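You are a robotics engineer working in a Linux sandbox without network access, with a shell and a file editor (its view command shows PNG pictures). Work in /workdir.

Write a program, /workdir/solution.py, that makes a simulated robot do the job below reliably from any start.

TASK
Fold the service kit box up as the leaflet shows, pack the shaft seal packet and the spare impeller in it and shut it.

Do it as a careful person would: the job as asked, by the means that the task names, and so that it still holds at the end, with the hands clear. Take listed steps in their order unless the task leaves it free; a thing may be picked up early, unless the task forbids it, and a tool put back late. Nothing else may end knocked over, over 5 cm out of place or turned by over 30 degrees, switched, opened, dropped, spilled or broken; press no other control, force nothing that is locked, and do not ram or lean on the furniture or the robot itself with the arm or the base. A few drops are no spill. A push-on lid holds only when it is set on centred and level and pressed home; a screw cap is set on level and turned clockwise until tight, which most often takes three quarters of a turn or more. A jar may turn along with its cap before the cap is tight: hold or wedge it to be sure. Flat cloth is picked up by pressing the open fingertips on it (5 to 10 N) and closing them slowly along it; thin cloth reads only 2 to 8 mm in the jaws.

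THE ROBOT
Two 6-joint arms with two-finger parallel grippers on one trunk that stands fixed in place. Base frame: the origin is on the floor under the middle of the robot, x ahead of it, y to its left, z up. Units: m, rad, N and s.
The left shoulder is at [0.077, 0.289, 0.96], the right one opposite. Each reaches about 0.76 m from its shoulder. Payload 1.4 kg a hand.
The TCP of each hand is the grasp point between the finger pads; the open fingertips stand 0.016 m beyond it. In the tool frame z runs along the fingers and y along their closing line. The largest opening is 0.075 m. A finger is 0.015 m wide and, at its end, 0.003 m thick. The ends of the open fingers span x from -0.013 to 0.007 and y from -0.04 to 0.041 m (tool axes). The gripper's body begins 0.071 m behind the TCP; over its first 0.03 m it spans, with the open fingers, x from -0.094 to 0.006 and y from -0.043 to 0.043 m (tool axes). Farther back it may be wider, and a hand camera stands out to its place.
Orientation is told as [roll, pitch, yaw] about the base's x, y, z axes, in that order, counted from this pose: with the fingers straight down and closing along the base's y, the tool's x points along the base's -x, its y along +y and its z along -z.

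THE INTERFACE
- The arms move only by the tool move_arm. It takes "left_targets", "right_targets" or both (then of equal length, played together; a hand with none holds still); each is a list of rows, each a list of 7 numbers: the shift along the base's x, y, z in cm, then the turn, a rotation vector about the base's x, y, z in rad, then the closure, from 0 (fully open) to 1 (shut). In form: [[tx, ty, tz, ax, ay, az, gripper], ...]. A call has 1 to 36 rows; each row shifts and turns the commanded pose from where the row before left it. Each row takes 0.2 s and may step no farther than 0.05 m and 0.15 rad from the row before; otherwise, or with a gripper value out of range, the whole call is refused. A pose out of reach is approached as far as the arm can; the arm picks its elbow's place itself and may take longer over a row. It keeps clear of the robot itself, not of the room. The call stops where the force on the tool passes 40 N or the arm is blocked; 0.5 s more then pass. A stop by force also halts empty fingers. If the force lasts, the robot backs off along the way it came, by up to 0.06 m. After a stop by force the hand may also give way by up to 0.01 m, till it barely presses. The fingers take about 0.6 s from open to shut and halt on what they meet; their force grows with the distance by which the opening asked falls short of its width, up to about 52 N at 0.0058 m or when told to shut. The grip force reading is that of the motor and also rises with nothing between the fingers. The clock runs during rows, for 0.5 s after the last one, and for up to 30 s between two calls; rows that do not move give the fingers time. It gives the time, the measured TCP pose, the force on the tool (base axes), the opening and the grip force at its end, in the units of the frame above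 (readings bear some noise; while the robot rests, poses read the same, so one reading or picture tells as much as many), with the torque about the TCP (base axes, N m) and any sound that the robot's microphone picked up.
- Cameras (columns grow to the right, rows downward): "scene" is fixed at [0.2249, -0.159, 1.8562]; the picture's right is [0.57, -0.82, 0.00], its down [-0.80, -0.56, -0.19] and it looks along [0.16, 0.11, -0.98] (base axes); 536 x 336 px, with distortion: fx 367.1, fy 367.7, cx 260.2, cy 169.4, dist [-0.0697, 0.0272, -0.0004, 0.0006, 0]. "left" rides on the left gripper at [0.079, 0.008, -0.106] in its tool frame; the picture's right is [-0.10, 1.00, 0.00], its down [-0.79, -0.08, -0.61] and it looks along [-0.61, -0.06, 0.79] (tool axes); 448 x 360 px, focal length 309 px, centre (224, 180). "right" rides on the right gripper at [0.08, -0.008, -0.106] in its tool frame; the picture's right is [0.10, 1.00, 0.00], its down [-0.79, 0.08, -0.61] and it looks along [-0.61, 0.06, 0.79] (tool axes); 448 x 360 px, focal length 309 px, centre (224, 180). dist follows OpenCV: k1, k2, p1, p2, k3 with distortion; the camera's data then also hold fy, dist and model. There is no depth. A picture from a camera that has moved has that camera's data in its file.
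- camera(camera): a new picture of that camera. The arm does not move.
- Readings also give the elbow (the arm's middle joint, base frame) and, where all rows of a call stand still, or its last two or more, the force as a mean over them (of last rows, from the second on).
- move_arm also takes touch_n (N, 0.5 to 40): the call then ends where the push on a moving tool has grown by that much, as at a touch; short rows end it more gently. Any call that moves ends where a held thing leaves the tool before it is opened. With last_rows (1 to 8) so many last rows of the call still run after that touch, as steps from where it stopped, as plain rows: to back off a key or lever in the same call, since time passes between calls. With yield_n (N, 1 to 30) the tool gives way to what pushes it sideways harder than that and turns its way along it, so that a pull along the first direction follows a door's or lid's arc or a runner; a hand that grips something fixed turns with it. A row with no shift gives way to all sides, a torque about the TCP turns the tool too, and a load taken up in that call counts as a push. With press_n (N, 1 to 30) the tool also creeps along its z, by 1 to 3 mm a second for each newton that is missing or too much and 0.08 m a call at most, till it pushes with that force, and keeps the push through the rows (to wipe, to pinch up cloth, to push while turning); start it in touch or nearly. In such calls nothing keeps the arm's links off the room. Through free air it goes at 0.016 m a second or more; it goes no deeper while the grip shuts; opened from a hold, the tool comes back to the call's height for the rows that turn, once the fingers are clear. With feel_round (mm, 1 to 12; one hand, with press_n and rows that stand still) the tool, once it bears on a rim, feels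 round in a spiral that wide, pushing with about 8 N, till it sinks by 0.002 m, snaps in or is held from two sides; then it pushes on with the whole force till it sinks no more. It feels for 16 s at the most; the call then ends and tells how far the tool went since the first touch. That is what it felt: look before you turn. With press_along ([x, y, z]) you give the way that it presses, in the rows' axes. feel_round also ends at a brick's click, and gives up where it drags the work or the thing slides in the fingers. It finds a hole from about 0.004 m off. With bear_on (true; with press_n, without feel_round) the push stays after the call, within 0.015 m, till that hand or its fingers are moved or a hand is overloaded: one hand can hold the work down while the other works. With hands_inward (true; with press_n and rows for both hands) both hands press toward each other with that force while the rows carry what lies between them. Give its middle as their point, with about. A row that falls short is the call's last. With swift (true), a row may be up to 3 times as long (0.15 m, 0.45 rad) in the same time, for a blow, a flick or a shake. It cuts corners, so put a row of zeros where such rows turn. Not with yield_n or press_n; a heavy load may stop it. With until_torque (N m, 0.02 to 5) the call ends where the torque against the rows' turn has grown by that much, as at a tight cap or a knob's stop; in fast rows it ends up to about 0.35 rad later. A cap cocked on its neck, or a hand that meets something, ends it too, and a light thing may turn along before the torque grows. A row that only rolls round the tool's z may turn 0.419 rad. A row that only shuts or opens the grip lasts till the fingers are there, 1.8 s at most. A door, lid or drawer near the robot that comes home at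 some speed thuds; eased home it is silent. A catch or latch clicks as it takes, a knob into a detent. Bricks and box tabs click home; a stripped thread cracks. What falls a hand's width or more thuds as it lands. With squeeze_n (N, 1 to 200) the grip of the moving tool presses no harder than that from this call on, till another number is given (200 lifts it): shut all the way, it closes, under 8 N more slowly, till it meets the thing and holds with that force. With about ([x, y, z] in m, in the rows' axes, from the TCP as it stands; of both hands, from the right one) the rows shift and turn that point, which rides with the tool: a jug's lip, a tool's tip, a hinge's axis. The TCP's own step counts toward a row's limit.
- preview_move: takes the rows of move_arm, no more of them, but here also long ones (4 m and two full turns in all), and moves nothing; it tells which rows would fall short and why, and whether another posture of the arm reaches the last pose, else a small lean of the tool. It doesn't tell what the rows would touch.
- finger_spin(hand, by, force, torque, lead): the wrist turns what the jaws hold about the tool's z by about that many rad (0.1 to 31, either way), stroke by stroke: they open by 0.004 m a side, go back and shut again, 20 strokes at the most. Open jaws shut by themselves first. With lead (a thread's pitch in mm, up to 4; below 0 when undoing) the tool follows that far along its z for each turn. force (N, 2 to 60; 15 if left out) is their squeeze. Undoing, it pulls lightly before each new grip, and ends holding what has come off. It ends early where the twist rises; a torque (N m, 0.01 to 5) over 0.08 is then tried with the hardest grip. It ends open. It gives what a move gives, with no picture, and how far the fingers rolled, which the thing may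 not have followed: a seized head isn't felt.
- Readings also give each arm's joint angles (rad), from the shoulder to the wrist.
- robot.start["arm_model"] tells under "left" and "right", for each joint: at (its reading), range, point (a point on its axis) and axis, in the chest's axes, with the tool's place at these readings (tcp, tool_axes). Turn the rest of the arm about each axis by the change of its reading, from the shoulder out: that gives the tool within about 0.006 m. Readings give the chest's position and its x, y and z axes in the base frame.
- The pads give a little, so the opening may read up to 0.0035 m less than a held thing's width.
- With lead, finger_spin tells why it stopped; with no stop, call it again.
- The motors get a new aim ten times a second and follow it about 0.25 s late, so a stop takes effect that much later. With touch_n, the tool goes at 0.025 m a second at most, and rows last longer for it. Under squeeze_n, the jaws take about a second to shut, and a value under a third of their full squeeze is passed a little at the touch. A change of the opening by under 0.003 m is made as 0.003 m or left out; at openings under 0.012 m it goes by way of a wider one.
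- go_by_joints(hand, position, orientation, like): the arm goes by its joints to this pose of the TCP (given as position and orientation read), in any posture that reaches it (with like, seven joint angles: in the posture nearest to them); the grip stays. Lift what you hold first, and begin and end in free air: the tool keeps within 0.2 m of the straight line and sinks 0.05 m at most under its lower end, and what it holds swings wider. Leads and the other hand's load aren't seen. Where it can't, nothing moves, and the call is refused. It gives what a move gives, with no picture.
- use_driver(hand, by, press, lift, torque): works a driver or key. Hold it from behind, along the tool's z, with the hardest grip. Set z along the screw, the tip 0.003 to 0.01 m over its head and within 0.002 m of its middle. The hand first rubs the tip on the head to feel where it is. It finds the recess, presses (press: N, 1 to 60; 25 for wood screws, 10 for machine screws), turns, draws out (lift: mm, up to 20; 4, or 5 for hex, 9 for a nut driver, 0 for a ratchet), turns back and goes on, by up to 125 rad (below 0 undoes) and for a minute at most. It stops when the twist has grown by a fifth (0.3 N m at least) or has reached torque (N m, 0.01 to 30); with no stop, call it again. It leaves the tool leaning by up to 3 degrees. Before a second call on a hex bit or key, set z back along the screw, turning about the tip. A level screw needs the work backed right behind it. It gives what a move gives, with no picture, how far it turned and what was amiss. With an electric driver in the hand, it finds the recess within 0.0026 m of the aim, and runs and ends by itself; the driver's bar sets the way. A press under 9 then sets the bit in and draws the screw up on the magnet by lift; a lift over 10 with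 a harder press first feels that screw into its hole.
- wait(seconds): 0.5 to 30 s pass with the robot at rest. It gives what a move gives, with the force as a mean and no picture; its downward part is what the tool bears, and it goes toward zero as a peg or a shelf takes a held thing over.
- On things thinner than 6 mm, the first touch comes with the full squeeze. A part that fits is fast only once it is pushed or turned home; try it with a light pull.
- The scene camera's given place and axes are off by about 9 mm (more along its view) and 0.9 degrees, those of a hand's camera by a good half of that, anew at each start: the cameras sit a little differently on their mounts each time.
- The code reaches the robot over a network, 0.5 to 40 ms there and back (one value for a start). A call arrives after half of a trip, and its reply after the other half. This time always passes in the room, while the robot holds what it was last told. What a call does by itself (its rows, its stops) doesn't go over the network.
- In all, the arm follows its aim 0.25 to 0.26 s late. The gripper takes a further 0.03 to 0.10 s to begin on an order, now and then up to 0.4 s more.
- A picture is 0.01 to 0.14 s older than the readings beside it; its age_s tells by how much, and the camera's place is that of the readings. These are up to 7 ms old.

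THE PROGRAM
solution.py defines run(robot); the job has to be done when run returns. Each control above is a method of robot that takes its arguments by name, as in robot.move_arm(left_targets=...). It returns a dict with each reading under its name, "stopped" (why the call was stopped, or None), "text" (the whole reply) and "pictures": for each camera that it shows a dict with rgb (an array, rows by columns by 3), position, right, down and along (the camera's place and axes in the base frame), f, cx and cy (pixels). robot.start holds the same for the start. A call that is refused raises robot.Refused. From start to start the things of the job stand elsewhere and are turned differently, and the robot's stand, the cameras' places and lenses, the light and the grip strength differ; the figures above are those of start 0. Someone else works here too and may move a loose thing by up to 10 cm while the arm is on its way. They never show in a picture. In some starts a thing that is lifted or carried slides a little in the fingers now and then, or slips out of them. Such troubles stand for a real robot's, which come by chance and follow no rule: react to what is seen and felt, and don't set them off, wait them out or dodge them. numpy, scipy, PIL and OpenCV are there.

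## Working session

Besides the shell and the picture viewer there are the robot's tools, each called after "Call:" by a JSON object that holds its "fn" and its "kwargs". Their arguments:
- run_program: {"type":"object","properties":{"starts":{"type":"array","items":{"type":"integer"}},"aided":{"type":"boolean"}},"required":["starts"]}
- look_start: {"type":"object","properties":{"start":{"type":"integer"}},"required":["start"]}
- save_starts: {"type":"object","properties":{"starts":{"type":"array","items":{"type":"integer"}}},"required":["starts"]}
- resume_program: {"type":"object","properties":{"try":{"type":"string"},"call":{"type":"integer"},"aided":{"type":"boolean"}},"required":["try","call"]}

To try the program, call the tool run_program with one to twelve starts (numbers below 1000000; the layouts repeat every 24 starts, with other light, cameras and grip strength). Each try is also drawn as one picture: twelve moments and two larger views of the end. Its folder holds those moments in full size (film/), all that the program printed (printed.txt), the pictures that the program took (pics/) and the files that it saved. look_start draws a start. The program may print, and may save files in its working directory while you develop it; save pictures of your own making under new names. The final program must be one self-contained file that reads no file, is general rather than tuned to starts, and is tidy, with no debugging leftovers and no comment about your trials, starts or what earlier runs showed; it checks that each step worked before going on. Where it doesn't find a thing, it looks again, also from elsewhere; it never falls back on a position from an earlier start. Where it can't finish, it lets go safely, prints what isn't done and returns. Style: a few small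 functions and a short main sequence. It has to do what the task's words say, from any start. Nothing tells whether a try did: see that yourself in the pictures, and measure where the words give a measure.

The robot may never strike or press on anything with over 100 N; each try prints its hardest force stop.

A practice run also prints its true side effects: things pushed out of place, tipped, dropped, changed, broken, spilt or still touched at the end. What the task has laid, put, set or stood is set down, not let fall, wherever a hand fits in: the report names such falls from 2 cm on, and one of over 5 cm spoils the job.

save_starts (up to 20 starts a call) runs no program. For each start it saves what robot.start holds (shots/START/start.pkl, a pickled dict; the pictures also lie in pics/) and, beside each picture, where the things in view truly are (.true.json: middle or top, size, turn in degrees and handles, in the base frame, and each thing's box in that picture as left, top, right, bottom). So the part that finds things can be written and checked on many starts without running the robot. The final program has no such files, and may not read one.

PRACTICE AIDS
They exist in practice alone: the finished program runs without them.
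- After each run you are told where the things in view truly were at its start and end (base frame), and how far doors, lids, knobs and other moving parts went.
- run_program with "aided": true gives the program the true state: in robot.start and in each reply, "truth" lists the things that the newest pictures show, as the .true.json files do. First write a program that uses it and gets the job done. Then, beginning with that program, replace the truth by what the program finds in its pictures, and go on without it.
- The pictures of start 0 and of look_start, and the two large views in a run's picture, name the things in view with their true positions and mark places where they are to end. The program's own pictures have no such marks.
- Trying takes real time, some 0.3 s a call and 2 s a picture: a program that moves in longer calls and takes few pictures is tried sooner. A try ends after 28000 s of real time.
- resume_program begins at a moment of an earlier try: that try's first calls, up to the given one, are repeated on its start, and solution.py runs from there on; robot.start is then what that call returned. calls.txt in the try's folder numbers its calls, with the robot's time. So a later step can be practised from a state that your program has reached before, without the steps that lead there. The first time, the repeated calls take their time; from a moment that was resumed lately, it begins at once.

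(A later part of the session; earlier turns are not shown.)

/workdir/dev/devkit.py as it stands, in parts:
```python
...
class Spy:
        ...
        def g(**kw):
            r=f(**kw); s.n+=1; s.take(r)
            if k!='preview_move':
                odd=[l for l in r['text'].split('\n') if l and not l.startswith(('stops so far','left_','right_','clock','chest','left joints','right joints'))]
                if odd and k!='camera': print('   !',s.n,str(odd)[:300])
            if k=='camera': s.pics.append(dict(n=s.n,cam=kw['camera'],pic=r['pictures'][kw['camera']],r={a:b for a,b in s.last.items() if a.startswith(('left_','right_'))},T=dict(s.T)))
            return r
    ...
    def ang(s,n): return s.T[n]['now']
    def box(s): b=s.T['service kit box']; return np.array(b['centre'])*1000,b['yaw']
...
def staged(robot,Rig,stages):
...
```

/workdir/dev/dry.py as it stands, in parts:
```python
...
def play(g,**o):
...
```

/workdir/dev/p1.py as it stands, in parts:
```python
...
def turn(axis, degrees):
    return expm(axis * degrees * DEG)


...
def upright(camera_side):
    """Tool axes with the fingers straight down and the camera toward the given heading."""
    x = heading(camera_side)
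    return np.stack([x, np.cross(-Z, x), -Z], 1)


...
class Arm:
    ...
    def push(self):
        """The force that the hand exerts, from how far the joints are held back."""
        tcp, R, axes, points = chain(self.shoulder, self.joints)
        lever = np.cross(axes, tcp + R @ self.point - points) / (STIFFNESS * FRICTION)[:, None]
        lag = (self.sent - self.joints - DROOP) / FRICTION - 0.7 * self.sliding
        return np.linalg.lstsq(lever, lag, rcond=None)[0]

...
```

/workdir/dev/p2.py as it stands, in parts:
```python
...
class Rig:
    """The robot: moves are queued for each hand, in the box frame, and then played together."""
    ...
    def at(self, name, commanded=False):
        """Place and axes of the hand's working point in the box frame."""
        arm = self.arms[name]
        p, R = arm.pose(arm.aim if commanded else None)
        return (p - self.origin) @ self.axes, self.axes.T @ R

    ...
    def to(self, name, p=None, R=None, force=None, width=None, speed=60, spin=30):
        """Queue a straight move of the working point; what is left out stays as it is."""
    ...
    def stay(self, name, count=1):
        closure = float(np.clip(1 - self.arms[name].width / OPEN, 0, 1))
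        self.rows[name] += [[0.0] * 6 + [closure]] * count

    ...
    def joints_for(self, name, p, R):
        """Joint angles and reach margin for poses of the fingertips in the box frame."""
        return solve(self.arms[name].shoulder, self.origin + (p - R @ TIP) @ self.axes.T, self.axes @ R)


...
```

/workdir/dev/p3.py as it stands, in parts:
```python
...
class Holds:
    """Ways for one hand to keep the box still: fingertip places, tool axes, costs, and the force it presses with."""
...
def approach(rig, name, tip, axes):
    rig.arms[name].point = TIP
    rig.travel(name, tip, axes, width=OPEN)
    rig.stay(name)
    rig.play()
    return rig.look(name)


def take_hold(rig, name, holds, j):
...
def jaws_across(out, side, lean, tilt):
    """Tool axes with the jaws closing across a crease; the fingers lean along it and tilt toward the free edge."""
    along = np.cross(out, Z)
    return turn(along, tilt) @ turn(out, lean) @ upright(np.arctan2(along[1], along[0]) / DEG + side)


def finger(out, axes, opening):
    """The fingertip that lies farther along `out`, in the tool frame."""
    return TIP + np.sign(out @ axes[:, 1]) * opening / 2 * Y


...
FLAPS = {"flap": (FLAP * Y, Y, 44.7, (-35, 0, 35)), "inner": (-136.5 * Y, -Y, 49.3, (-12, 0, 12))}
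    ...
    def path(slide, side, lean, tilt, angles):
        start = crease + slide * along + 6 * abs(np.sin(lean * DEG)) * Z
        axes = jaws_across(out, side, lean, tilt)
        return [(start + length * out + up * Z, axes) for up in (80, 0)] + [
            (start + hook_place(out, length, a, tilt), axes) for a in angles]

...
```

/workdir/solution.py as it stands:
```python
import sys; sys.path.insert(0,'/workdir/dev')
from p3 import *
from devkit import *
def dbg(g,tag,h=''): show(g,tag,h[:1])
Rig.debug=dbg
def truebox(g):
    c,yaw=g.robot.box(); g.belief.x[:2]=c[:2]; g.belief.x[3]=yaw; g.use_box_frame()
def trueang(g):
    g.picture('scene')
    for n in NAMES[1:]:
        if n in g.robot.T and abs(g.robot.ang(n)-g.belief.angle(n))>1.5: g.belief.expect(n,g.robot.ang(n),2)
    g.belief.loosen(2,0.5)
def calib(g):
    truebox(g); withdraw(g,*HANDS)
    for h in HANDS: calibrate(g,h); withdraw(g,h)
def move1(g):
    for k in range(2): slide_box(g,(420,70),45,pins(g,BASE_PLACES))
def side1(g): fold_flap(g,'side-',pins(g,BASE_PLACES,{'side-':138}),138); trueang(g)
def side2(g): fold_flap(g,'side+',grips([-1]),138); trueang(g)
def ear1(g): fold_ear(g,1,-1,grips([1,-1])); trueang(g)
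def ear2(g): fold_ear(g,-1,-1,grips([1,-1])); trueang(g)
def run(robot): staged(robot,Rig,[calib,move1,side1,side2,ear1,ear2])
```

```bash
cd /workdir; cat dev/p3.py; cat dev/devkit.py; cat dev/dry.py; cat dev/last.sh
```

```text
from p2 import *
from itertools import product
from scipy.spatial.distance import cdist
HOLD = 16

# ---------------------------------------------------------------- choosing postures

# balls that cover an open hand, from its TCP: fingers, body, wrist, camera; then two for the forearm
BALLS = np.array([[0, 38, 6], [0, -38, 6], [-28, 38, -50], [-28, -38, -50], [-44, 0, -100], [-44, 0, -166],
                  [85, 0, -120], [25, 0, -110]], float)
RADII = vec(10, 10, 42, 42, 62, 70, 30, 28, 68, 55)
READY = {"left": vec(300, 330, 930), "right": vec(300, -330, 930)}


def other(name):
    return HANDS[name == "left"]


def rate(rig, name, tips, axes, force=None):
    """How well an arm follows each path (1 is comfortable, below 0 impossible), and where its balls pass.

    The robot's own guards watch the commanded posture, which a press leads far beyond the true one: both count.
    """
    shoulder = rig.arms[name].shoulder
    joints, margin = rig.joints_for(name, tips, axes)
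    if force is not None:
        tcp, R, joint_axes, points = chain(shoulder, joints)
        lever = np.cross(joint_axes, (tcp + R @ TIP)[..., None, :] - points)
        led = joints + np.sum(lever * (force @ rig.axes.T)[..., None, :], -1) / STIFFNESS
        joints = np.concatenate([joints, led], -2)
        margin = np.minimum(margin, 0.08 + np.minimum(led - JOINT_LOW, JOINT_HIGH - led).min(-1))
    tcp, R, _, points = chain(shoulder, joints)
    balls = np.concatenate([tcp[..., None, :] + BALLS @ R.swapaxes(-1, -2), points[..., 3:4, :],
                            0.6 * points[..., 3:4, :] + 0.4 * points[..., 2:3, :]], -2)
    x, z = balls[..., :8, 0], balls[..., :8, 2]
    trunk = np.hypot(np.maximum(x - 140, 0), np.maximum(np.abs(z - 843) - 53, 0)) - np.clip(RADII[:8], 30, 58)
    camera = z[..., :margin.shape[-1], 6].min(-1) - TABLE - 45
    worst = np.min([margin.min(-1) / 0.15, trunk.min((-1, -2)) / 20, camera / 20], 0)
    return np.minimum(worst, 1) - 0.1 * np.abs(joints[..., 5]).max(-1), balls


def clearance(points, tips, axes, opening):
    """Distance from a hand in each pose to the nearest of the points."""
    local = np.einsum("...ki,...ij->...kj", points - tips[..., None, :], axes)
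    x, y, back = local[..., 0], np.abs(local[..., 1]) - opening / 2, -local[..., 2]
    fingers = np.max([-back, x - 7, (-x - 6 - 1.1 * back) / 1.5, -x - 96, (y - 3 - 0.5 * back) / 1.1, y - 58], 0)
    return np.minimum(fingers, np.linalg.norm(local + TIP - BALLS[6], axis=-1) - 35).min(-1)


def postures(leans, step):
    """Tool axes with the fingers leaning in all directions and the camera on all sides, and their lean."""
    choices = list(product(leans, range(0, 360, step), range(0, 360, step)))
    return np.array([leaning(toward, lean) @ upright(side) for lean, toward, side in choices]), np.array(choices)[:, 0]


def level_postures(leans, step):
    """Tool axes with both fingertips at one height, and their lean."""
    choices = list(product(leans, range(0, 360, step)))
    return np.array([leaning(side, lean) @ upright(side) for lean, side in choices]), np.abs(choices)[:, 0]


PUSH_AXES, PUSH_LEAN = postures((8, 18, 28, 38), 30)


def panel_frame(rig, name, **angles):
    """Rotation and shift of a panel in the box frame, with some creases set to other angles."""
    values = [angles.get(n, rig.belief.angle(n)) for n in NAMES]
    rotations, shifts = fold_up(np.zeros(3), 0, values)[:2]
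    return (rotations, shifts) if name is None else (rotations[NAMES.index(name)], shifts[NAMES.index(name)])


def raised_card(rig, *states):
    """Outline points of the card that stand above the table, now and in the states to come."""
    points = []
    for angles in ({},) + states:
        rotations, shifts = panel_frame(rig, None, **angles)
        points.append((np.einsum("nij,nj->ni", rotations[EDGE_PANEL], EDGE_POINT) + shifts[EDGE_PANEL])[::3])
    points = np.concatenate(points)
    return np.r_[points[points[:, 2] > 12], [-1000 * Z]]


class Holds:
    """Ways for one hand to keep the box still: fingertip places, tool axes, costs, and the force it presses with."""

    def __init__(self, tips, axes, cost, press):
        self.tips, self.axes, self.cost, self.press = tips, axes, cost, press


def pins(rig, places, *states):
    """Both fingertips of the open hand press the card down."""
    axes, lean = level_postures(range(-30, 31, 10), 15)
    tips, axes, lean = np.repeat(places, len(axes), 0), np.tile(axes, (len(places), 1, 1)), np.tile(lean, len(places))
    room = clearance(raised_card(rig, *states), tips, axes, OPEN)
    return Holds(tips + 6 * np.abs(axes[:, 2, :1]) * Z, axes, lean / 150 + np.maximum(1.5 - room / 6, 0), HOLD)


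def grips(walls):
    """The jaws take a raised side wall from above."""
    choices = list(product(walls, (-45, -20, 5, 30, 50), (90, 270), (-20, -10, 0, 10, 20, 30)))
    return Holds(np.array([vec(m * SIDE, y, 26) for m, y, _, _ in choices]),
                 np.array([leaning(side, -lean) @ upright(side) for _, _, side, lean in choices]),
                 np.array([abs(lean) / 150 for *_, lean in choices]), 0)


def best_of(scores, places, count):
    """The highest scores in each neighbourhood of places."""
    group = np.unique(np.round(places / 20), axis=0, return_inverse=True)[1].ravel()
    order = np.argsort(-scores)
    return np.concatenate([order[group[order] == g][:count] for g in range(group.max() + 1)])


def share_out(rig, tips, axes, force, cost, holds):
    """Pick the working hand and one of its paths, and the other hand's hold."""
    best = None
    for name in HANDS:
        work, a = rate(rig, name, tips, axes, force)
        hold, b = rate(rig, other(name), holds.tips[:, None] + [0 * Z, 70 * Z], np.stack([holds.axes] * 2, 1),
                       np.array([-holds.press * Z, 0 * Z]))
        work, hold = work - cost, hold - holds.cost
        i, j = best_of(work, tips[:, 1], 25), best_of(hold, holds.tips, 40)
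        i, j = i[work[i] > work.max() - 1.5], j[hold[j] > hold.max() - 1.5]
        twist = np.abs(np.cross(tips[i, None] - holds.tips[j, None], force)[..., 2]).max(-1) * (holds.press > 0)
        gap = cdist(a[i].reshape(-1, 3), b[j, ::2].reshape(-1, 3)).reshape(len(i), -1, len(RADII), len(j), 2, len(RADII))
        gap = ((gap.min((1, 4)) - RADII).min(-1) - RADII[:, None]).min(1)
        total = work[i, None] + hold[j] + np.minimum(gap / 12 - 2.5, 0) - np.maximum(twist - 150, 0) / 100
        u, v = np.unravel_index(total.argmax(), total.shape)
        if best is None or total[u, v] > best[0]:
            best = total[u, v], name, i[u], j[v], (work[i[u]], hold[j[v]], gap[u, v], twist[u, v])
    return best


# ---------------------------------------------------------------- holding and moving the box

def withdraw(rig, *names):
    """Let go, lift the hands off and take them to their own sides."""
    for name in names:
        arm = rig.arms[name]
        if arm.width == 0:
            arm.width = 40
            rig.stay(name, 4)
            rig.play()
        rig.to(name, force=np.zeros(3))
        arm.point = TIP
        p = rig.at(name, commanded=True)[0]
        rig.to(name, p + max(0, 100 - p[2]) * Z, speed=100)
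        rig.travel(name, (READY[name] - rig.origin) @ rig.axes, rig.axes.T @ leaning(0, 15) @ upright(180), width=OPEN)
        rig.play()
        if name in rig.adrift:
            rig.resync(name)


def approach(rig, name, tip, axes):
    rig.arms[name].point = TIP
    rig.travel(name, tip, axes, width=OPEN)
    rig.stay(name)
    rig.play()
    return rig.look(name)


def take_hold(rig, name, holds, j):
    place = holds.tips[j]
    seen = approach(rig, name, place + 80 * Z, holds.axes[j])
    if holds.press:
        rig.to(name, place + 14 * Z, speed=100)
        rig.to(name, place, speed=25)
        rig.to(name, force=-holds.press * Z)
    else:
        rig.to(name, place, speed=100)
        rig.stay(name)
        rig.to(name, width=25, speed=30)
        rig.stay(name, 2)
        rig.arms[name].width = 0
        rig.stay(name, 6)
    rig.play(squeeze_n=25)
    rig.debug(f"hold {seen:.2f}", name)


def team_up(rig, tips, axes, force, cost, holds):
    """Hold the box with one hand and bring the other to the start of the best path. Returns that hand and path."""
    score, name, i, j, parts = share_out(rig, tips, axes, force, cost, holds)
    print(name, np.array(parts), "z", axes[i, 0, :, 2] * 10, "x", axes[i, 0, :, 0] * 10, "hold", holds.tips[j], holds.axes[j, :, 2] * 10, holds.axes[j, :, 0] * 10)
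    take_hold(rig, other(name), holds, j)
    rig.belief.loosen(2, 1.5)
    print("look", round(approach(rig, name, tips[i, 0], axes[i, 0]), 2))
    return name, i


def slide_box(rig, centre, yaw, holds):
    """Take hold of the box and slide it over the table to another place."""
    shift, twist = (vec(*centre, rig.origin[2]) - rig.origin) @ rig.axes, yaw - rig.belief.x[3]
    stages = [(0, 70), (0, 0), (0.5, 0), (1, 0), (1, 70)]
    tips = np.stack([holds.tips @ turn(Z, u * twist).T + u * shift + up * Z for u, up in stages], 1)
    axes = np.stack([turn(Z, u * twist) @ holds.axes for u, _ in stages], 1)
    force = np.array([-holds.press * Z * (up == 0) for _, up in stages])
    scores = {name: rate(rig, name, tips, axes, force)[0] - holds.cost for name in HANDS}
    name = max(HANDS, key=lambda n: scores[n].max())
    j = scores[name].argmax()
    print("slide", name, scores[name][j], holds.tips[j])
    take_hold(rig, name, holds, j)
    p0, R0 = rig.at(name)
    count = int(max(np.linalg.norm(tips[j, 3] - tips[j, 1]) / 10, abs(twist) / 3)) + 1
    drag = 0.33 * holds.press * unit(tips[j, 3] - tips[j, 1] + 1e-6)
    for u in np.arange(1, count + 1) / count:
        T = turn(Z, u * twist)
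        rig.to(name, T @ holds.tips[j] + u * shift, T @ holds.axes[j], force=drag - holds.press * Z)
    rig.to(name, force=-holds.press * Z)
    rig.play()
    rig.debug("slid", name)
    p1, R1 = rig.at(name)
    turned = logm(R1 @ R0.T)[2] / DEG
    rig.belief.x[:2] += (rig.axes @ (p1 - turn(Z, turned) @ p0))[:2]
    rig.belief.x[3] += turned
    rig.belief.loosen(8, 4)
    rig.use_box_frame()
    rig.arms[name].width = OPEN
    rig.stay(name, 4)
    rig.play()
    rig.to(name, force=np.zeros(3))
    rig.to(name, rig.at(name, commanded=True)[0] + 90 * Z, speed=100)
    rig.stay(name)
    rig.play()
    print("look", round(rig.look(name), 2))
    withdraw(rig, name)


# ---------------------------------------------------------------- folding

def jaws_across(out, side, lean, tilt):
    """Tool axes with the jaws closing across a crease; the fingers lean along it and tilt toward the free edge."""
    along = np.cross(out, Z)
    return turn(along, tilt) @ turn(out, lean) @ upright(np.arctan2(along[1], along[0]) / DEG + side)


def finger(out, axes, opening):
    """The fingertip that lies farther along `out`, in the tool frame."""
    return TIP + np.sign(out @ axes[:, 1]) * opening / 2 * Y


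def poses(out, stations, opening):
    """Hand poses for stations of (place of the fingertip farther along `out`, tool axes)."""
    return (np.array([[place + R @ (TIP - finger(out, R, opening)) for place, R in path] for path in stations]),
            np.array([[R for _, R in path] for path in stations]))


# flap: point on its crease, direction to its free edge, length, where along the crease a hand may take it
FLAPS = {"flap": (FLAP * Y, Y, 44.7, (-35, 0, 35)), "inner": (-136.5 * Y, -Y, 49.3, (-12, 0, 12))}
for _m, _tag in ((1, "+"), (-1, "-")):
    FLAPS["side" + _tag] = (_m * SIDE * X, _m * X, 53.5, (-40, -20, 0, 20, 40))
    FLAPS["wing" + _tag] = (_m * WING * X + 215 * Y, _m * X, 45.5, (-15, 0, 15))
HOOK = 28.0


def hook_place(out, length, angle, tilt):
    """The fingertip behind a flap that stands at this angle, 14 mm inside its edge."""
    c, s = np.cos(angle * DEG), np.sin(angle * DEG)
    radius, behind = length - 14, CARD / 2 + 14 / np.tan(min(angle - tilt, 90) * DEG)
    return (radius * c + behind * s) * out + max(4, CARD / 2 + radius * s - behind * c) * Z


def lift_edge(rig, name, crease, out, length, angle=45):
    """Press a fingertip against a flat flap's edge and carry the edge up by friction."""
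    holder, edge = other(name), crease + length * out
    held = rig.arms[holder].force @ rig.axes
    rig.to(name, edge + 8 * out + 14 * Z, width=HOOK, speed=100)
    rig.stay(name)
    rig.to(name, edge + 8 * out, speed=25)
    rig.to(name, force=-3 * Z)
    rig.to(name, edge, force=-2.5 * Z - 6.5 * out, speed=15)
    rig.to(holder, force=held + 3 * out)
    rig.stay(name, 2)
    rig.play()
    rig.debug("at edge", name)
    crease = rig.at(name)[0] * [1, 1, 0] + crease[2] * Z - length * out
    for a in np.linspace(5, angle, 9):
        T = turn(np.cross(out, Z), a)
        rig.to(name, crease + length * T @ out, force=T @ (a / 30 * Z - 6 * out), speed=25)
    rig.stay(name, 3)
    rig.play()
    rig.debug("lifted", name)
    rig.to(holder, force=held)
    return crease


def fold_flap(rig, panel, holds, over):
    """Lift a flap's edge, slip the finger behind it, carry it past upright and hold it till the crease has set."""
    crease, out, length, slides = FLAPS[panel]
    along, angles = np.abs(np.cross(out, Z)), np.linspace(55, over, 10)
    choices = list(product(slides, (0, 180), range(-36, 37, 9), (-8, -14, -20)))

    def path(slide, side, lean, tilt, angles):
        start = crease + slide * along + 6 * abs(np.sin(lean * DEG)) * Z
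        axes = jaws_across(out, side, lean, tilt)
        return [(start + length * out + up * Z, axes) for up in (80, 0)] + [
            (start + hook_place(out, length, a, tilt), axes) for a in angles]

    cost = np.array([(lean / 50) ** 2 + abs(slide) / 300 + tilt / 60 for slide, _, lean, tilt in choices])
    forces = np.array([0 * Z, -3 * Z - 6.5 * out, -2 * out, -3 * out, -4 * Z - out])
    name, i = team_up(rig, *poses(out, [path(*c, vec(50, 90, over)) for c in choices], HOOK), forces, cost, holds)
    print(panel, choices[i])
    _, (edge, axes), *stations = path(*choices[i], angles)
    rig.arms[name].point = finger(out, axes, HOOK)
    shift = lift_edge(rig, name, edge - length * out, out, length) - edge + length * out
    for k, (angle, (place, _)) in enumerate(zip(angles, stations)):
        normal = np.cos(angle * DEG) * Z - np.sin(angle * DEG) * out
        radial = np.sin(angle * DEG) * Z + np.cos(angle * DEG) * out
        rig.to(name, place + shift, force=angle / 45 * normal - np.interp(angle, (55, 90), (2, 0)) * radial, speed=30)
        if k in (0, 3): rig.play(); rig.debug(f"swept {angle:.0f} {place + shift}", name)
    rig.stay(name, 45)
    rig.play()
    rig.debug(f"over {place + shift}", name)
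    for place, _ in stations[:1:-1]:
        rig.to(name, place + shift, force=np.zeros(3))
    withdraw(rig, name, other(name))
    rig.belief.loosen(3, 1)
    rig.belief.expect(panel, 0.58 * over, 6)


BASE_PLACES = np.array([[x, y, CARD] for x in (-45, -20, 0, 20, 45) for y in (-40, -20, 0, 20, 40)])
LID_PLACES = np.array([[x, y, CARD] for x in (-45, -20, 0, 20, 45) for y in (170, 190, 210, 230)])


def fold_ear(rig, m, n, holds, over=125):
    panel = ("front" if n < 0 else "back") + " ear" + "+-"[m < 0]

    def contact(angle):
        R, t = panel_frame(rig, panel, **{panel: angle})
        return R @ vec(m * 120, n * (EAR + 40), 0) + t, R[:, 2]

    path = np.array([contact(a)[0] - 8 * contact(a)[1] for a in (-15, -15, 45, 90, over)])
    path[0, 2] += 70
    tips, axes = np.broadcast_to(path, (len(PUSH_AXES), 5, 3)), np.stack([PUSH_AXES] * 5, 1)
    name, i = team_up(rig, tips, axes, np.array([contact(a)[1] for a in (0, 0, 45, 90, over)]), PUSH_LEAN / 50, holds)
    axes, arm = PUSH_AXES[i], rig.arms[name]
    rise = np.arange(0, 30, 2.0)[:, None]
    surface = np.concatenate([vec(x, y, 0) + rise * vec(-1.1 * (x < 0), np.sign(y) * 0.35, -1) for x in (-6, 6) for y in (-3, 3)]) @ axes.T
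    surface = surface[surface[:, 2] < 18]

    def tip(angle):
        point, normal = contact(angle)
        return point - normal * (surface @ normal).max(), normal

    rig.to(name, tip(-20)[0] + 40 * Z, width=1)
    rig.stay(name, 5)
    rig.to(name, tip(-20)[0])
    for k, angle in enumerate(np.linspace(-5, over, 15)):
        rig.to(name, tip(angle)[0], force=0.8 * tip(angle)[1], speed=40)
        if k in (4, 9): rig.play(); rig.debug(f"swept {angle:.0f}", name)
    rig.stay(name, 45)
    rig.play()
    rig.debug("over", name)
    for angle in np.linspace(over, 50, 7):
        rig.to(name, tip(angle)[0], force=np.zeros(3))
    withdraw(rig, name, other(name))
import sys,os,pickle,glob,time,numpy as np,cv2
np.set_printoptions(precision=1,suppress=True,linewidth=220)
SHORT={'left side':'side-','right side':'side+','left front ear':'front ear-','right front ear':'front ear+','left back ear':'back ear-','right back ear':'back ear+',
 'front wall':'front','wall top':'top','inner wall':'inner','back wall':'back','lid':'lid','lid flap':'flap','left lid wing':'wing-','right lid wing':'wing+'}
AB={'side-':'s-','side+':'s+','front ear-':'fe-','front ear+':'fe+','back ear-':'be-','back ear+':'be+','front':'fr','top':'tp','inner':'in','back':'bk','lid':'ld','flap':'fl','wing-':'w-','wing+':'w+'}
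class Spy:
    "wraps the robot: counts calls, keeps the truth"
    def __init__(s,robot):
        s.r=robot; s.start=robot.start; s.Refused=robot.Refused; s.T={}; s.n=0; s.pics=[]; s.take(robot.start)
    def take(s,r):
        if 'clock' in r: s.clock=r['clock']
        if 'left_position' in r: s.last=r
        t=r.get('truth',[]); t=t if isinstance(t,list) else t['things']
        for x in t: n=x['name'].replace('service kit box ',''); s.T[SHORT.get(n,n)]=x
    def __getattr__(s,k):
        f=getattr(s.r,k)
        def g(**kw):
            r=f(**kw); s.n+=1; s.take(r)
            if k!='preview_move':
                odd=[l for l in r['text'].split('\n') if l and not l.startswith(('stops so far','left_','right_','clock','chest','left joints','right joints'))]
                if odd and k!='camera': print('   !',s.n,str(odd)[:300])
            if k=='camera': s.pics.append(dict(n=s.n,cam=kw['camera'],pic=r['pictures'][kw['camera']],r={a:b for a,b in s.last.items() if a.startswith(('left_','right_'))},T=dict(s.T)))
            return r
        return g
    def ang(s,n): return s.T[n]['now']
    def box(s): b=s.T['service kit box']; return np.array(b['centre'])*1000,b['yaw']
def show(rig,tag,hands='',est=False):
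    s=rig.robot; o=[f'{s.n} {tag}']
    for h,a in rig.arms.items():
        if h[0] in hands: o.append(f"{h[0]}:"+'%.0f,%.0f,%.0f'%tuple(rig.at(h)[0])+' P%.0f,%.0f,%.0f'%tuple(rig.push(h))+f" w{a.opening:.1f} g{s.last[h+'_grasp_force']:.0f}")
    if 'service kit box' in s.T:
        c,y=s.box(); b=np.r_[c,y,s.T['service kit box']['tilt']]; old=s.__dict__.setdefault('old',{})
        if est or np.abs(b-old.get('b',0)).max()>2.5: o.append(f"box{c.round().astype(int)} {y:.0f} t{b[4]:.0f}"); old['b']=b
        for n,t in s.T.items():
            if 'now' in t and (abs(t['now']-old.get(n,0))>1 or est and abs(t['now'])>1.5): o.append(f"{AB[n]}={t['now']:.0f}"); old[n]=t['now']
    if est: o.append(f"| est{rig.belief.x[:4]} "+' '.join(f"{AB[n]}={rig.belief.angle(n):.0f}" for n in AB if abs(rig.belief.angle(n))>0.9))
    print(*o)
def key(r): return f"{r['clock']:.1f}_"+'_'.join(f'{v:.3f}' for v in list(r['left_position'])+list(r['right_position']))
def staged(robot,Rig,stages):
    "runs the stages; after each one a checkpoint is saved, which a resumed run picks up"
    sys.stdout=open('log.txt','w',buffering=1)
    spy=Spy(robot); first=0; rig=None
    if robot.start['clock']>0:
        best=None
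        for f in glob.glob('/workdir/dev/ck/*.key'):
            v=np.loadtxt(f); d=abs(v[0]-spy.clock)*0.003+np.abs(v[1:]-np.r_[spy.last['left_position'],spy.last['right_position']]).sum()
            if best is None or d<best[0]: best=(d,f)
        print('resume',best); rig,name,spy.T,spy.n=pickle.load(open(best[1][:-4]+'.pkl','rb')); rig.robot=spy; spy.take(robot.start); rig.note(robot.start)
        for h,a in rig.arms.items(): a.cal=rig.belief.x[rig.belief.CAL[h]]
        first=[f.__name__ for f in stages].index(name)+1
    else: rig=Rig(spy)
    try:
        for f in stages[first:]:
            f(rig); spy.take(spy.wait(seconds=0.5)); show(rig,'== '+f.__name__,est=True)
            rig.robot=None; p=f"/workdir/dev/ck/{os.path.basename(os.getcwd())}_{f.__name__}"
            pickle.dump((rig,f.__name__,spy.T,spy.n),open(p+'.pkl','wb')); rig.robot=spy
            np.savetxt(p+'.key',np.r_[spy.clock,spy.last['left_position'],spy.last['right_position']])
    except Exception:
        import traceback; print(traceback.format_exc()[-1500:]); show(rig,'failed','lr',True)
    pickle.dump(spy.pics,open('pics.pkl','wb'))
"dry run: python3 dev/dry.py CHECKPOINT stage... ; arms follow their aims exactly"
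import sys; sys.path.insert(0,'/workdir/dev'); sys.path.insert(0,'/workdir')
import solution as S, pickle, collections, time
from solution import *
class Fake:
    n=0; clock=0; T={}; last=collections.defaultdict(lambda:9.0)
    def ang(s,n): return 0
    def box(s): return np.zeros(3),0
def play(g,**o):
    for h,r in g.rows.items():
        r=np.array(r)
        if len(r):
            a,b=np.linalg.norm(r[:,:3],axis=1).max(),np.linalg.norm(r[:,3:6],axis=1).max()
            if a>5 or b>0.15: print('  ROW TOO LONG',h,a,b)
        arm=g.arms[h]; arm.joints=arm.aim; arm.opening=arm.width if arm.width>0 else 60
    def bl(arm):
        tcp,R,_,p=chain(arm.shoulder,arm.sent); return np.r_[tcp+BALLS@R.T,p[3:4],0.6*p[3:4]+0.4*p[2:3]]
    gap=(cdist(*map(bl,g.arms.values()))-RADII-RADII[:,None]).min()
    if gap<15: print('  GAP',round(gap))
    g.rows={h:[] for h in HANDS}; g.grip={h:9 for h in HANDS}
Rig.play=play; Rig.picture=lambda g,c:None; Rig.look=lambda g,h:1; Rig.debug=lambda *a:None; S.trueang=S.truebox=lambda g:None; S.show=lambda *a,**k:None
g=pickle.load(open('/workdir/dev/ck/'+sys.argv[1]+'.pkl','rb'))[0]; g.robot=Fake()
for h,a in g.arms.items(): a.cal=g.belief.x[g.belief.CAL[h]]
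for n in sys.argv[2:]:
    t=time.time(); getattr(S,n)(g); print('==',n,round(time.time()-t,1))
#!/bin/bash
# prints log of newest run and makes a mosaic of its pictures
cd /workdir; R=$(ls -d runs/*/ | sort -V | tail -1); echo $R
cat $R/log.txt 2>/dev/null | cut -c1-260 | tail -${4:-80}
python3 dev/mos.py dev/out/m.png ${1:-4} ${2:-0.9} rot $(ls $R/pics/*.png | grep -v /000_ | tail -${3:-12})
```

```bash
cd /workdir; cat dev/p3_two.py | sed -n 120,280p; cat dev/sol_base.py; ls runs | tail -60 | tr '\n' ' '
```

```text
        rig.travel(name, (READY[name] - rig.origin) @ rig.axes, rig.axes.T @ leaning(0, 15) @ upright(180), width=OPEN)
    rig.play()


def approach(rig, name, tip, axes):
    rig.arms[name].point = TIP
    rig.travel(name, tip, axes, width=OPEN)
    rig.stay(name)
    rig.play()
    return rig.look(name)


def team_up(rig, tips, axes, force, cost, places, *states):
    """Pin the card with one hand and bring the other to the start of the best path. Returns that hand and path."""
    score, name, i, place, hold, parts = share_out(rig, tips, axes, force, cost, places, raised_card(rig, *states))
    print(name, np.array(parts), "z", axes[i, 0, :, 2] * 10, "x", axes[i, 0, :, 0] * 10, "hold", place, hold[:, 2] * 10, hold[:, 0] * 10)
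    holder = other(name)
    a = approach(rig, holder, place + 100 * Z, hold)
    place = place + 6 * abs(hold[2, 0]) * Z
    rig.to(holder, place + 14 * Z, speed=100)
    rig.to(holder, place, speed=25)
    rig.to(holder, force=-HOLD * Z)
    rig.play()
    print("looks", a, approach(rig, name, tips[i, 0], axes[i, 0]))
    return name, i


def jaws_across(out, side, lean, tilt):
    """Tool axes with the jaws closing across a crease; the fingers lean along it and tilt toward the free edge."""
    along = np.cross(out, Z)
    return turn(along, tilt) @ turn(out, lean) @ upright(np.arctan2(along[1], along[0]) / DEG + side)


def finger(out, axes, opening=OPEN):
    """The fingertip that lies farther along `out`, in the tool frame."""
    return TIP + np.sign(out @ axes[:, 1]) * opening / 2 * Y


def poses(out, stations):
    """Hand poses for stations of (place of the fingertip farther along `out`, tool axes)."""
    return (np.array([[place + R @ (TIP - finger(out, R)) for place, R in path] for path in stations]),
            np.array([[R for _, R in path] for path in stations]))


# flap: point on its crease, direction to its free edge, length, where along the crease a hand may take it
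FLAPS = {"flap": (FLAP * Y, Y, 44.7, (-35, 0, 35)), "inner": (-136.5 * Y, -Y, 49.3, (-12, 0, 12))}
for _m, _tag in ((1, "+"), (-1, "-")):
    FLAPS["side" + _tag] = (_m * SIDE * X, _m * X, 53.5, (-50, -25, 0, 25, 50))
    FLAPS["wing" + _tag] = (_m * WING * X + 215 * Y, _m * X, 45.5, (-15, 0, 15))


def hook_place(out, length, angle, tilt):
    """The fingertip under a flap that stands at this angle, 13 mm inside its edge."""
    c, s = np.cos(angle * DEG), np.sin(angle * DEG)
    radius, behind = length - 13, CARD / 2 + 13 / np.tan(min(angle - tilt, 90) * DEG)
    return (radius * c + behind * s) * out + max(4, CARD / 2 + radius * s - behind * c) * Z


def lift_edge(rig, name, crease, out, length, angle=48):
    """Press a fingertip against a flat flap's edge and carry the edge up by friction. Tells whether it came."""
    holder, edge = other(name), crease + length * out
    rig.to(name, edge + 8 * out + 14 * Z, speed=100)
    rig.stay(name)
    rig.to(name, edge + 8 * out, speed=25)
    rig.to(name, force=-4 * Z)
    rig.to(name, edge, force=-3 * Z - 7.5 * out, speed=15)
    rig.to(holder, force=-HOLD * Z + 3 * out)
    rig.stay(name, 2)
    rig.play()
    rig.debug("at edge", name)
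    crease = rig.at(name)[0] * [1, 1, 0] + crease[2] * Z - length * out
    for a in np.linspace(5, angle, 10):
        T = turn(np.cross(out, Z), a)
        rig.to(name, crease + length * T @ out, force=T @ (a / 30 * Z - 7 * out), speed=25)
    rig.stay(name, 25)
    rig.play()
    rig.debug("lifted", name)
    came = np.linalg.norm(rig.at(name)[0] - crease) > length - 7
    rig.to(name, force=np.zeros(3))
    rig.to(holder, force=-HOLD * Z)
    rig.to(name, crease + (length + 12) * out + 35 * Z)
    return came


def fold_flap(rig, panel, places, over):
    """Lift a flap's edge, hook the finger under it, carry it past upright and hold it till the crease has set."""
    crease, out, length, slides = FLAPS[panel]
    along, angles = np.abs(np.cross(out, Z)), np.linspace(22, over, 14)
    choices = list(product(slides, (0, 180), range(-36, 37, 9), (-8, -14, -20)))

    def path(slide, side, lean, tilt, angles):
        start, tilts = crease + slide * along + 6 * abs(np.sin(lean * DEG)) * Z, np.interp(angles, (40, 90), (tilt, -5))
        return [(start + length * out + up * Z, jaws_across(out, side, lean, tilt)) for up in (90, 0)] + [
            (start + hook_place(out, length, a, t), jaws_across(out, side, lean, t)) for a, t in zip(angles, tilts)]

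    cost = np.array([(lean / 50) ** 2 + abs(slide) / 300 + tilt / 60 for slide, _, lean, tilt in choices])
    forces = np.array([0 * Z, -3 * Z - 7.5 * out, -2 * out, -2 * out, -2 * Z - out])
    name, i = team_up(rig, *poses(out, [path(*c, vec(50, 90, over)) for c in choices]), forces, cost, places, {panel: over})
    print(panel, choices[i])
    _, (edge, axes), *stations = path(*choices[i], angles)
    rig.arms[name].point = finger(out, axes)
    if not any(lift_edge(rig, name, edge - length * out, out, length) for _ in range(3)):
        raise Stuck("the " + panel + " could not be lifted")
    rig.to(name, edge + 12 * out + 5 * Z)
    rig.play(); rig.debug("released", name)
    for k, (angle, station) in enumerate(zip(angles, stations)):
        normal = np.cos(angle * DEG) * Z - np.sin(angle * DEG) * out
        rig.to(name, *station, force=angle / 70 * normal - np.interp(angle, (45, 90), (1.5, 0)) * out, speed=30)
        if k in (2, 5): rig.play(); rig.debug(f"swept {angle:.0f} {station[0]}", name)
    rig.stay(name, 50)
    rig.play()
    rig.debug("over", name)
    for station in stations[:4:-1]:
        rig.to(name, *station, force=np.zeros(3))
    withdraw(rig, name)
    withdraw(rig, other(name))
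    rig.belief.loosen(3, 1)
    rig.belief.expect(panel, 0.58 * over, 6)


BASE_PLACES = np.array([[x, y, CARD] for x in (-35, 0, 35) for y in (-35, 0, 35)])
LID_PLACES = np.array([[x, y, CARD] for x in (-35, 0, 35) for y in (165, 200, 235)])


def fold_side(rig, m):
    fold_flap(rig, "side" + "+-"[m < 0], BASE_PLACES * [1.7, 1.6, 1], 138)


def fold_ear(rig, m, n, over=135):
    panel = ("front" if n < 0 else "back") + " ear" + "+-"[m < 0]

    def contact(angle):
        R, t = panel_frame(rig, panel, **{panel: angle})
        return R @ vec(m * 120, n * (EAR + 40), 0) + t, R[:, 2]

    path = np.array([contact(a)[0] - 8 * contact(a)[1] for a in (-15, -15, 45, 90, over)])
    path[0, 2] += 70
    tips, axes = np.broadcast_to(path, (len(PUSH_AXES), 5, 3)), np.stack([PUSH_AXES] * 5, 1)
    name, i = team_up(rig, tips, axes, np.array([contact(a)[1] for a in (0, 0, 45, 90, over)]), PUSH_LEAN / 50, BASE_PLACES, {panel: 90}, {panel: over})
    axes, arm = PUSH_AXES[i], rig.arms[name]
    rise = np.arange(0, 30, 2.0)[:, None]
    surface = np.concatenate([vec(x, y, 0) + rise * vec(-1.1 * (x < 0), np.sign(y) * 0.35, -1) for x in (-6, 6) for y in (-3, 3)]) @ axes.T
    surface = surface[surface[:, 2] < 18]

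    def tip(angle):
        point, normal = contact(angle)
        return point - normal * (surface @ normal).max(), normal

    rig.to(name, tip(-20)[0] + 40 * Z, width=0)
    rig.stay(name, 5)
    rig.to(name, tip(-20)[0])
    for k, angle in enumerate(np.linspace(-5, over, 15)):
        rig.to(name, tip(angle)[0], force=0.8 * tip(angle)[1], speed=40)
        if k in (4, 9): rig.play(); rig.debug(f"swept {angle:.0f}", name)
    rig.stay(name, 45)
    rig.play()
    rig.debug("over", name)
    for angle in np.linspace(over, 50, 7):
        rig.to(name, tip(angle)[0], force=np.zeros(3))
    withdraw(rig, name)
    withdraw(rig, other(name))
import sys; sys.path.insert(0,'/workdir/dev')
from p3 import *
from devkit import *
def dbg(g,tag,h=''): show(g,tag,h[:1])
Rig.debug=dbg
def truebox(g):
    c,yaw=g.robot.box(); g.belief.x[:2]=c[:2]; g.belief.x[3]=yaw; g.use_box_frame()
def trueang(g):
    g.picture('scene')
    for n in NAMES[1:]:
        if n in g.robot.T and abs(g.robot.ang(n)-g.belief.angle(n))>1.5: g.belief.expect(n,g.robot.ang(n),2)
    g.belief.loosen(2,0.5)
def calib(g):
    truebox(g); withdraw(g,*HANDS)
    for h in HANDS: calibrate(g,h); withdraw(g,h)
def pusher(g,h,p,lean):
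    d=(g.origin+g.axes@p-g.arms[h].shoulder)@g.axes; az=np.arctan2(d[1],d[0])/DEG
    return leaning(az,lean)@upright(az+180)
def drag(g):
    P={'left':vec(0,150,3),'right':vec(-40,-120,3)}
    d=(vec(430,70,0)-g.origin*[1,1,0])@g.axes; dy=18-g.belief.x[3]; T=turn(Z,dy)
    for h,p in P.items(): g.travel(h,p+60*Z,pusher(g,h,p,25),width=0)
    g.play()
    for h,p in P.items(): g.to(h,p+10*Z); g.to(h,p,speed=25); g.to(h,force=-9*Z); g.stay(h)
    g.play(); show(g,'down','lr'); p0={h:g.at(h)[0] for h in P}
    n=12
    for k in range(1,n+1):
        for h,p in P.items():
            q=turn(Z,dy*k/n)@p+d*k/n
            g.to(h,q,force=-9*Z+3.2*unit(q-g.at(h,True)[0])*(k<n),speed=200)
    g.play(); show(g,'dragged','lr'); p1={h:g.at(h)[0] for h in P}
    for h in P: g.to(h,force=0*Z); g.to(h,g.at(h,True)[0]+90*Z,speed=100,width=75); g.stay(h)
    g.play()
    u,v=p0['left']-p0['right'],p1['left']-p1['right']; an=(np.arctan2(v[1],v[0])-np.arctan2(u[1],u[0]))/DEG
    g.belief.x[:2]+=(g.axes@(p1['left']-turn(Z,an)@p0['left']))[:2]; g.belief.x[3]+=an; g.belief.loosen(6,3); show(g,'guess','',1); print(g.look('right'),g.look('left'))
    withdraw(g,*HANDS)
def side1(g): pump(g,'side+'); truebox(g); trueang(g)
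def side2(g): pump(g,'side-'); truebox(g); trueang(g)
def run(robot): staged(robot,Rig,[calib,drag,side1,side2])
002_start1 004_start1 006_start9 007_start9 008_start9 009_start9 010_start21 011_start21 012_start21 013_start21 014_start21 015_start21 016_start21 017_start21 018_start21 019_start21 020_start21 021_start21 022_start21 023_start21 024_start21 025_start21 026_start21 027_start21 028_start21 029_start21 030_start21 031_start21 032_start21 033_start21 034_start21 035_start21 036_start21 037_start21 038_start21 039_start21 040_start21 041_start21 042_start21 043_start21 044_start21 045_start21 046_start21 047_start21 048_start21 049_start21 050_start21 051_start21 052_start21 053_start21 054_start21 055_start21 
```

View /workdir/start0/pics/000_scene.png

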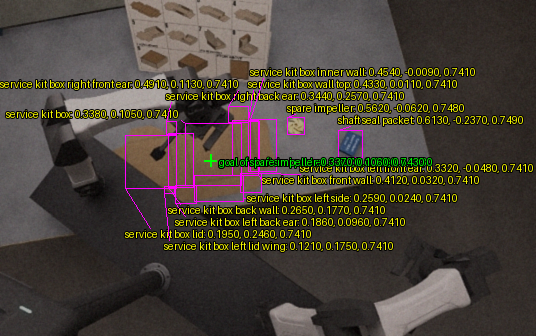

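```bash
cd /workdir; cat runs/055_start21/log.txt | cut -c1-220 | head -30; cat dev/mos.py; ls runs/055_start21/pics | head -40 | tr '\n' ' '; cat dev/rect.py
```

```text
resume (np.float64(0.0008000000000000784), '/workdir/dev/ck/030_start21_calib.key')
slide left 0.9641002786530553 [-45.  40.   3.]
27 hold 0.98 l:-47,39,2 P0,1,-15 w74.9 g0 box[501  55 741] 19 t0
28 slid l:-120,60,4 P-1,1,-16 w74.9 g0 box[437  65 741] 34 t0
look 0.0
slide left 0.9989919185259167 [ 20. -20.   3.]
35 hold 0.96 l:19,-20,2 P0,1,-17 w74.7 g0
36 slid l:13,-14,3 P-0,1,-14 w74.9 g0 box[433  66 741] 32 t0
look 0.97
41 == move1 box[432  67 741] 32 t0 | est[438.6  53.9 741.8  30. ] 
right [  1.    0.9   9.1 130. ] z [ 3.3  3.1 -8.9] x [-1.1  9.5  2.9] hold [45. 20.  3.] [  0.   0. -10.] [-9.7  2.6  0. ]
44 hold 0.84 l:44,20,1 P0,1,-16 w74.9 g0
look 1.0
side- (0, 0, -18, -20)
47 at edge r:-137,-3,4 P7,2,-4 w28.7 g3
48 lifted r:-88,-11,50 P0,0,-1 w28.2 g0
49 swept 55 [-110.    -3.5   32.7] r:-95,-8,35 P-0,0,0 w28.2 g0
50 swept 83 [-89.6  -3.5  42.3] r:-74,-6,47 P-0,0,0 w28.2 g0
52 over [-54.7  -3.5  30.9] r:-47,-7,28 P0,0,-1 w28.2 g0
56 == side1 box[432  67 741] 32 t0 | est[436.1  56.5 742.1  30.6] 
left [ 0.9  0.8 45.6  0. ] z [-3.  -4.5 -8.4] x [-1.6  8.9 -4.3] hold [-86.5 -45.   26. ] [  0.   0. -10.] [ 0. 10.  0.]
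59 hold 0.96 r:-89,-44,23 P-0,-1,2 w0.0 g10
look 0.98
side+ (20, 180, -27, -20)
62 at edge l:105,24,3 P-3,0,-3 w28.1 g0 box[401  53 742] 31 t0
63 lifted l:46,38,27 P-0,0,-1 w27.9 g0 box[355  31 742] 29 t0
64 swept 55 [78.5 23.9 33.6] l:61,29,28 P-0,0,-0 w27.9 g0
65 swept 83 [58.1 23.9 43.2] l:44,26,41 P0,-0,-1 w27.9 g0
67 over [23.2 23.9 31.8] l:7,33,24 P-0,-0,-1 w27.9 g0
72 == side2 box[355  31 742] 29 t0 | est[437.4  55.5 742.   30.5] 
import sys,cv2,numpy as np,glob,os
# usage: mos.py out cols scale [rot] files...
out=sys.argv[1]; cols=int(sys.argv[2]); sc=float(sys.argv[3]); fs=sys.argv[4:]
rot=False
if fs[0]=='rot': rot=True; fs=fs[1:]
ims=[]
for f in fs:
    im=cv2.imread(f)
    if rot and ('left' in os.path.basename(f) or 'right' in os.path.basename(f)): im=im[::-1,::-1].copy()
    im=cv2.resize(im,None,fx=sc,fy=sc,interpolation=cv2.INTER_CUBIC if sc>1 else cv2.INTER_AREA)
    cv2.putText(im,os.path.basename(f)[:-4],(3,14),0,0.5,(0,255,255),1)
    ims.append(im)
H=max(i.shape[0] for i in ims); W=max(i.shape[1] for i in ims)
rows=(len(ims)+cols-1)//cols
m=np.zeros((rows*H,cols*W,3),np.uint8)
for k,i in enumerate(ims): m[k//cols*H:k//cols*H+i.shape[0],k%cols*W:k%cols*W+i.shape[1]]=i
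cv2.imwrite(out,m)
033_left.json 033_left.png 040_left.json 040_left.png 044_left.json 044_left.png 050_left.json 050_left.png 056_left.json 056_left.png 060_right.json 060_right.png 072_scene.json 072_scene.png 075_right.json 075_right.png 079_left.json 079_left.png 092_scene.json 092_scene.png 095_right.json 095_right.png 099_left.json 099_left.png import pickle,json,glob,numpy as np,cv2
def project(pic,P):
    d=P-pic['position']; x=d@pic['right']; y=d@pic['down']; z=d@pic['along']
    z=np.where(z>1e-3,z,1e-3)
    x=x/z;y=y/z
    if 'dist' in pic:
        k1,k2,p1,p2,k3=pic['dist']; r2=x*x+y*y; f=1+k1*r2+k2*r2*r2+k3*r2**3
        x,y=x*f+2*p1*x*y+p2*(r2+2*x*x), y*f+p1*(r2+2*y*y)+2*p2*x*y
    return np.stack([pic['f']*x+pic['cx'],pic.get('fy',pic['f'])*y+pic['cy']],-1)
if __name__=='__main__':
    ims=[]
    res=0.004
    X,Y=np.meshgrid(np.arange(1.0,-0.1,-res),np.arange(0.75,-0.45,-res),indexing='ij')
    P=np.stack([X,Y,0*X+0.741],-1)
    for s in range(24):
        pic=pickle.load(open(f'shots/{s}/start.pkl','rb'))['pictures']['scene']
        uv=project(pic,P).astype(np.float32)
        im=cv2.remap(pic['rgb'],uv[...,0],uv[...,1],cv2.INTER_LINEAR)
        px=lambda x,y:(int((0.75-y)/res),int((1.0-x)/res))
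        for y in(0.3,-0.3):
            cv2.circle(im,px(0.06,y),4,(255,0,0),-1); cv2.circle(im,px(0.06,y),int(0.534/res),(255,0,0),1)
        cv2.drawMarker(im,px(0.35,0),(0,255,0),0,8)
        cv2.putText(im,str(s),(5,20),0,0.7,(255,255,0),2)
        ims.append(im)
    cv2.imwrite('dev/out/m.png',np.vstack([np.hstack(ims[i*6:i*6+6]) for i in range(4)])[...,::-1])
```

```bash
cd /workdir; rm dev/ck/055_start21_side* dev/ck/05[123]_*; cp solution.py dev/sol_055.py
cat > solution.py <<'E'
import sys; sys.path.insert(0,'/workdir/dev')
from p3 import *
from devkit import *
def dbg(g,tag,h=''): pass
Rig.debug=dbg
def calib(g): pass
def move1(g): pass
def test(g):
    holds=Holds(np.array([[45,20,3.]]),np.array([upright(165)]),[0],16)
    take_hold(g,'left',holds,0)
    crease,out,length,_=FLAPS['side-']; h='right'
    approach(g,h,crease+20*out+80*Z,jaws_across(out,0,-18,-10))
    for width,down in ((75,4),(28,4),(75,8)):
      for lean in (-18,-5):
        for tilt in (-3,-10,-20,-28):
            R=jaws_across(out,0,lean,tilt); edge=crease+length*out+6*abs(np.sin(lean*DEG))*Z
            if g.joints_for(h,edge+R@(TIP-finger(out,R,width)),R)[1]<0: print('skip',lean,tilt); continue
            g.arms[h].point=finger(out,R,width)
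            g.to(h,edge+8*out+25*Z,R,width=width,speed=100); g.stay(h,3)
            g.to(h,edge+8*out,speed=25); g.to(h,force=-down*Z); g.stay(h,2); g.play(); p0=g.at(h)[0]
            g.to(h,edge,force=-down*Z-(6+0.4*down)*out,speed=15); g.to('left',force=-16*Z+3*out); g.stay(h,2); g.play(); p1=g.at(h)[0]; P=g.push(h)
            g.to(h,force=-6*out)
            c=p1*[1,1,0]+edge[2]*Z-length*out
            res=[]
            for top in (10,22):
                for a in np.linspace(top-7,top,3):
                    T=turn(np.cross(out,Z),a); g.to(h,c+length*T@out,force=T@(a/30*Z-6*out),speed=25)
                g.stay(h,1); g.play(); res.append(f"{g.at(h)[0][[0,2]]} a={g.robot.ang('side-'):.0f}")
            g.to(h,force=0*Z); g.to('left',force=-16*Z); g.to(h,edge+12*out+30*Z); g.play()
            print(width,down,lean,tilt,'down',p0[[0,2]],'edge',p1[[0,2]],P,*res,'rest %.0f'%g.robot.ang('side-'),g.robot.box()[0][:2].round())
def run(robot): staged(robot,Rig,[calib,move1,test])
E
python3 dev/dry.py 055_start21_move1 test 2>&1 | tail -3
```

```text
75 8 -5 -20 down [-148.2    0.4] edge [-140.1    0.5] [ 9.4  0.4 -8.1] [-139.4    9.8] a=0 [-136.3   20.5] a=0 rest 0 [0. 0.]
75 8 -5 -28 down [-148.2    0.4] edge [-140.1    0.5] [ 9.4  0.5 -8. ] [-139.4    9.8] a=0 [-136.3   20.5] a=0 rest 0 [0. 0.]
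== test 0.5
```

Call:
{"fn": "resume_program", "kwargs": {"try": "055_start21", "call": 41, "aided": true}}

```text
start 21: the program ran to its end; ended at 334 s after 126 calls; force stops 0; side effects: kit box is still touched; picture: runs/056_start21/film.png
truly, at the start (base frame, m): service kit box middle [0.501, 0.055, 0.741], turned 19.0 degrees; shaft seal packet middle [0.767, -0.179, 0.749], turned -83.0 degrees; service kit box inside top [0.5, 0.056, 0.743], turned 19.0 degrees; spare impeller middle [0.632, -0.221, 0.748], turned -42.0 degrees; service kit box lid flap middle [0.407, 0.334, 0.741], turned to 0.0 degrees (shut 90.0, open 0.0); service kit box left front ear middle [0.426, -0.079, 0.741], turned to -0.0 degrees (shut 90.0, open 0.0); service kit box lid middle [0.436, 0.245, 0.741], turned to 0.0 degrees (shut 90.0, open 0.0); service kit box left side middle [0.393, 0.018, 0.741], turned to -0.0 degrees (shut 90.0, open 0.0); service kit box left lid wing middle [0.339, 0.216, 0.741], turned to 0.0 degrees (shut 90.0, open 0.0); service kit box right lid wing middle [0.532, 0.281, 0.741], turned to 0.0 degrees (shut 90.0, open 0.0); service kit box inner wall middle [0.552, -0.1, 0.741], turned to -0.0 degrees (shut 90.0, open 0.0); service kit box wall top middle [0.543, -0.072, 0.741], turned to -0.0 degrees (shut 90.0, open 0.0); service kit box front wall middle [0.534, -0.043, 0.741], turned to -0.0 degrees (shut 90.0, open 0.0); service kit box left back ear middle [0.361, 0.116, 0.741], turned to 0.0 degrees (shut 90.0, open 0.0); service kit box back wall middle [0.468, 0.152, 0.741], turned to -0.0 degrees (shut 90.0, open 0.0); service kit box right back ear middle [0.575, 0.188, 0.741], turned to 0.0 degrees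 (shut 90.0, open 0.0)
truly, at the end (base frame, m): service kit box middle [0.438, 0.068, 0.741], turned 33.0 degrees; shaft seal packet middle [0.767, -0.179, 0.749], turned -83.0 degrees; service kit box inside top [0.437, 0.069, 0.743], turned 33.0 degrees; spare impeller middle [0.632, -0.221, 0.748], turned -42.0 degrees; service kit box left side middle [0.343, 0.006, 0.743], turned to 2.9 degrees (shut 90.0, open 0.0); service kit box right side middle [0.533, 0.13, 0.742], turned to 0.3 degrees (shut 90.0, open 0.0); service kit box back wall middle [0.382, 0.155, 0.741], turned to 0.1 degrees (shut 90.0, open 0.0); service kit box right back ear middle [0.477, 0.215, 0.742], turned to 0.1 degrees (shut 90.0, open 0.0); service kit box left front ear middle [0.399, -0.08, 0.743], turned to 0.0 degrees (shut 90.0, open 0.0); service kit box left back ear middle [0.287, 0.092, 0.743], turned to 0.1 degrees (shut 90.0, open 0.0); service kit box front wall middle [0.494, -0.019, 0.742], turned to 0.1 degrees (shut 90.0, open 0.0); service kit box right front ear middle [0.588, 0.043, 0.742], turned to 0.1 degrees (shut 90.0, open 0.0); service kit box wall top middle [0.51, -0.044, 0.742], turned to -0.0 degrees (shut 90.0, open 0.0); service kit box inner wall middle [0.526, -0.068, 0.742], turned to -0.0 degrees (shut 90.0, open 0.0); service kit box lid middle [0.328, 0.237, 0.742], turned to -0.1 degrees (shut 90.0, open 0.0); service kit box right lid wing middle [0.412, 0.295, 0.742], turned to 0.0 degrees (shut 90.0, open 0.0)
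truly, parts that move: service kit box lid flap turns from 90 (shut) to 0 (open) degrees: 0 at the start, 0 to 0 on the way, 0 at the end; service kit box left front ear turns from 90 (shut) to 0 (open) degrees: -0 at the start, -0 to -0 on the way, 0 at the end; service kit box lid turns from 90 (shut) to 0 (open) degrees: 0 at the start, -0.4 to 0 on the way, -0.1 at the end; service kit box left side turns from 90 (shut) to 0 (open) degrees: -0 at the start, -0 to 15.9 on the way, 2.9 at the end; service kit box left lid wing turns from 90 (shut) to 0 (open) degrees: 0 at the start, 0 to 0.1 on the way, 0.1 at the end; service kit box right lid wing turns from 90 (shut) to 0 (open) degrees: 0 at the start, 0 to 0 on the way, 0 at the end; service kit box inner wall turns from 90 (shut) to 0 (open) degrees: -0 at the start, -0 to -0 on the way, -0 at the end; service kit box wall top turns from 90 (shut) to 0 (open) degrees: -0 at the start, -0 to -0 on the way, -0 at the end
```

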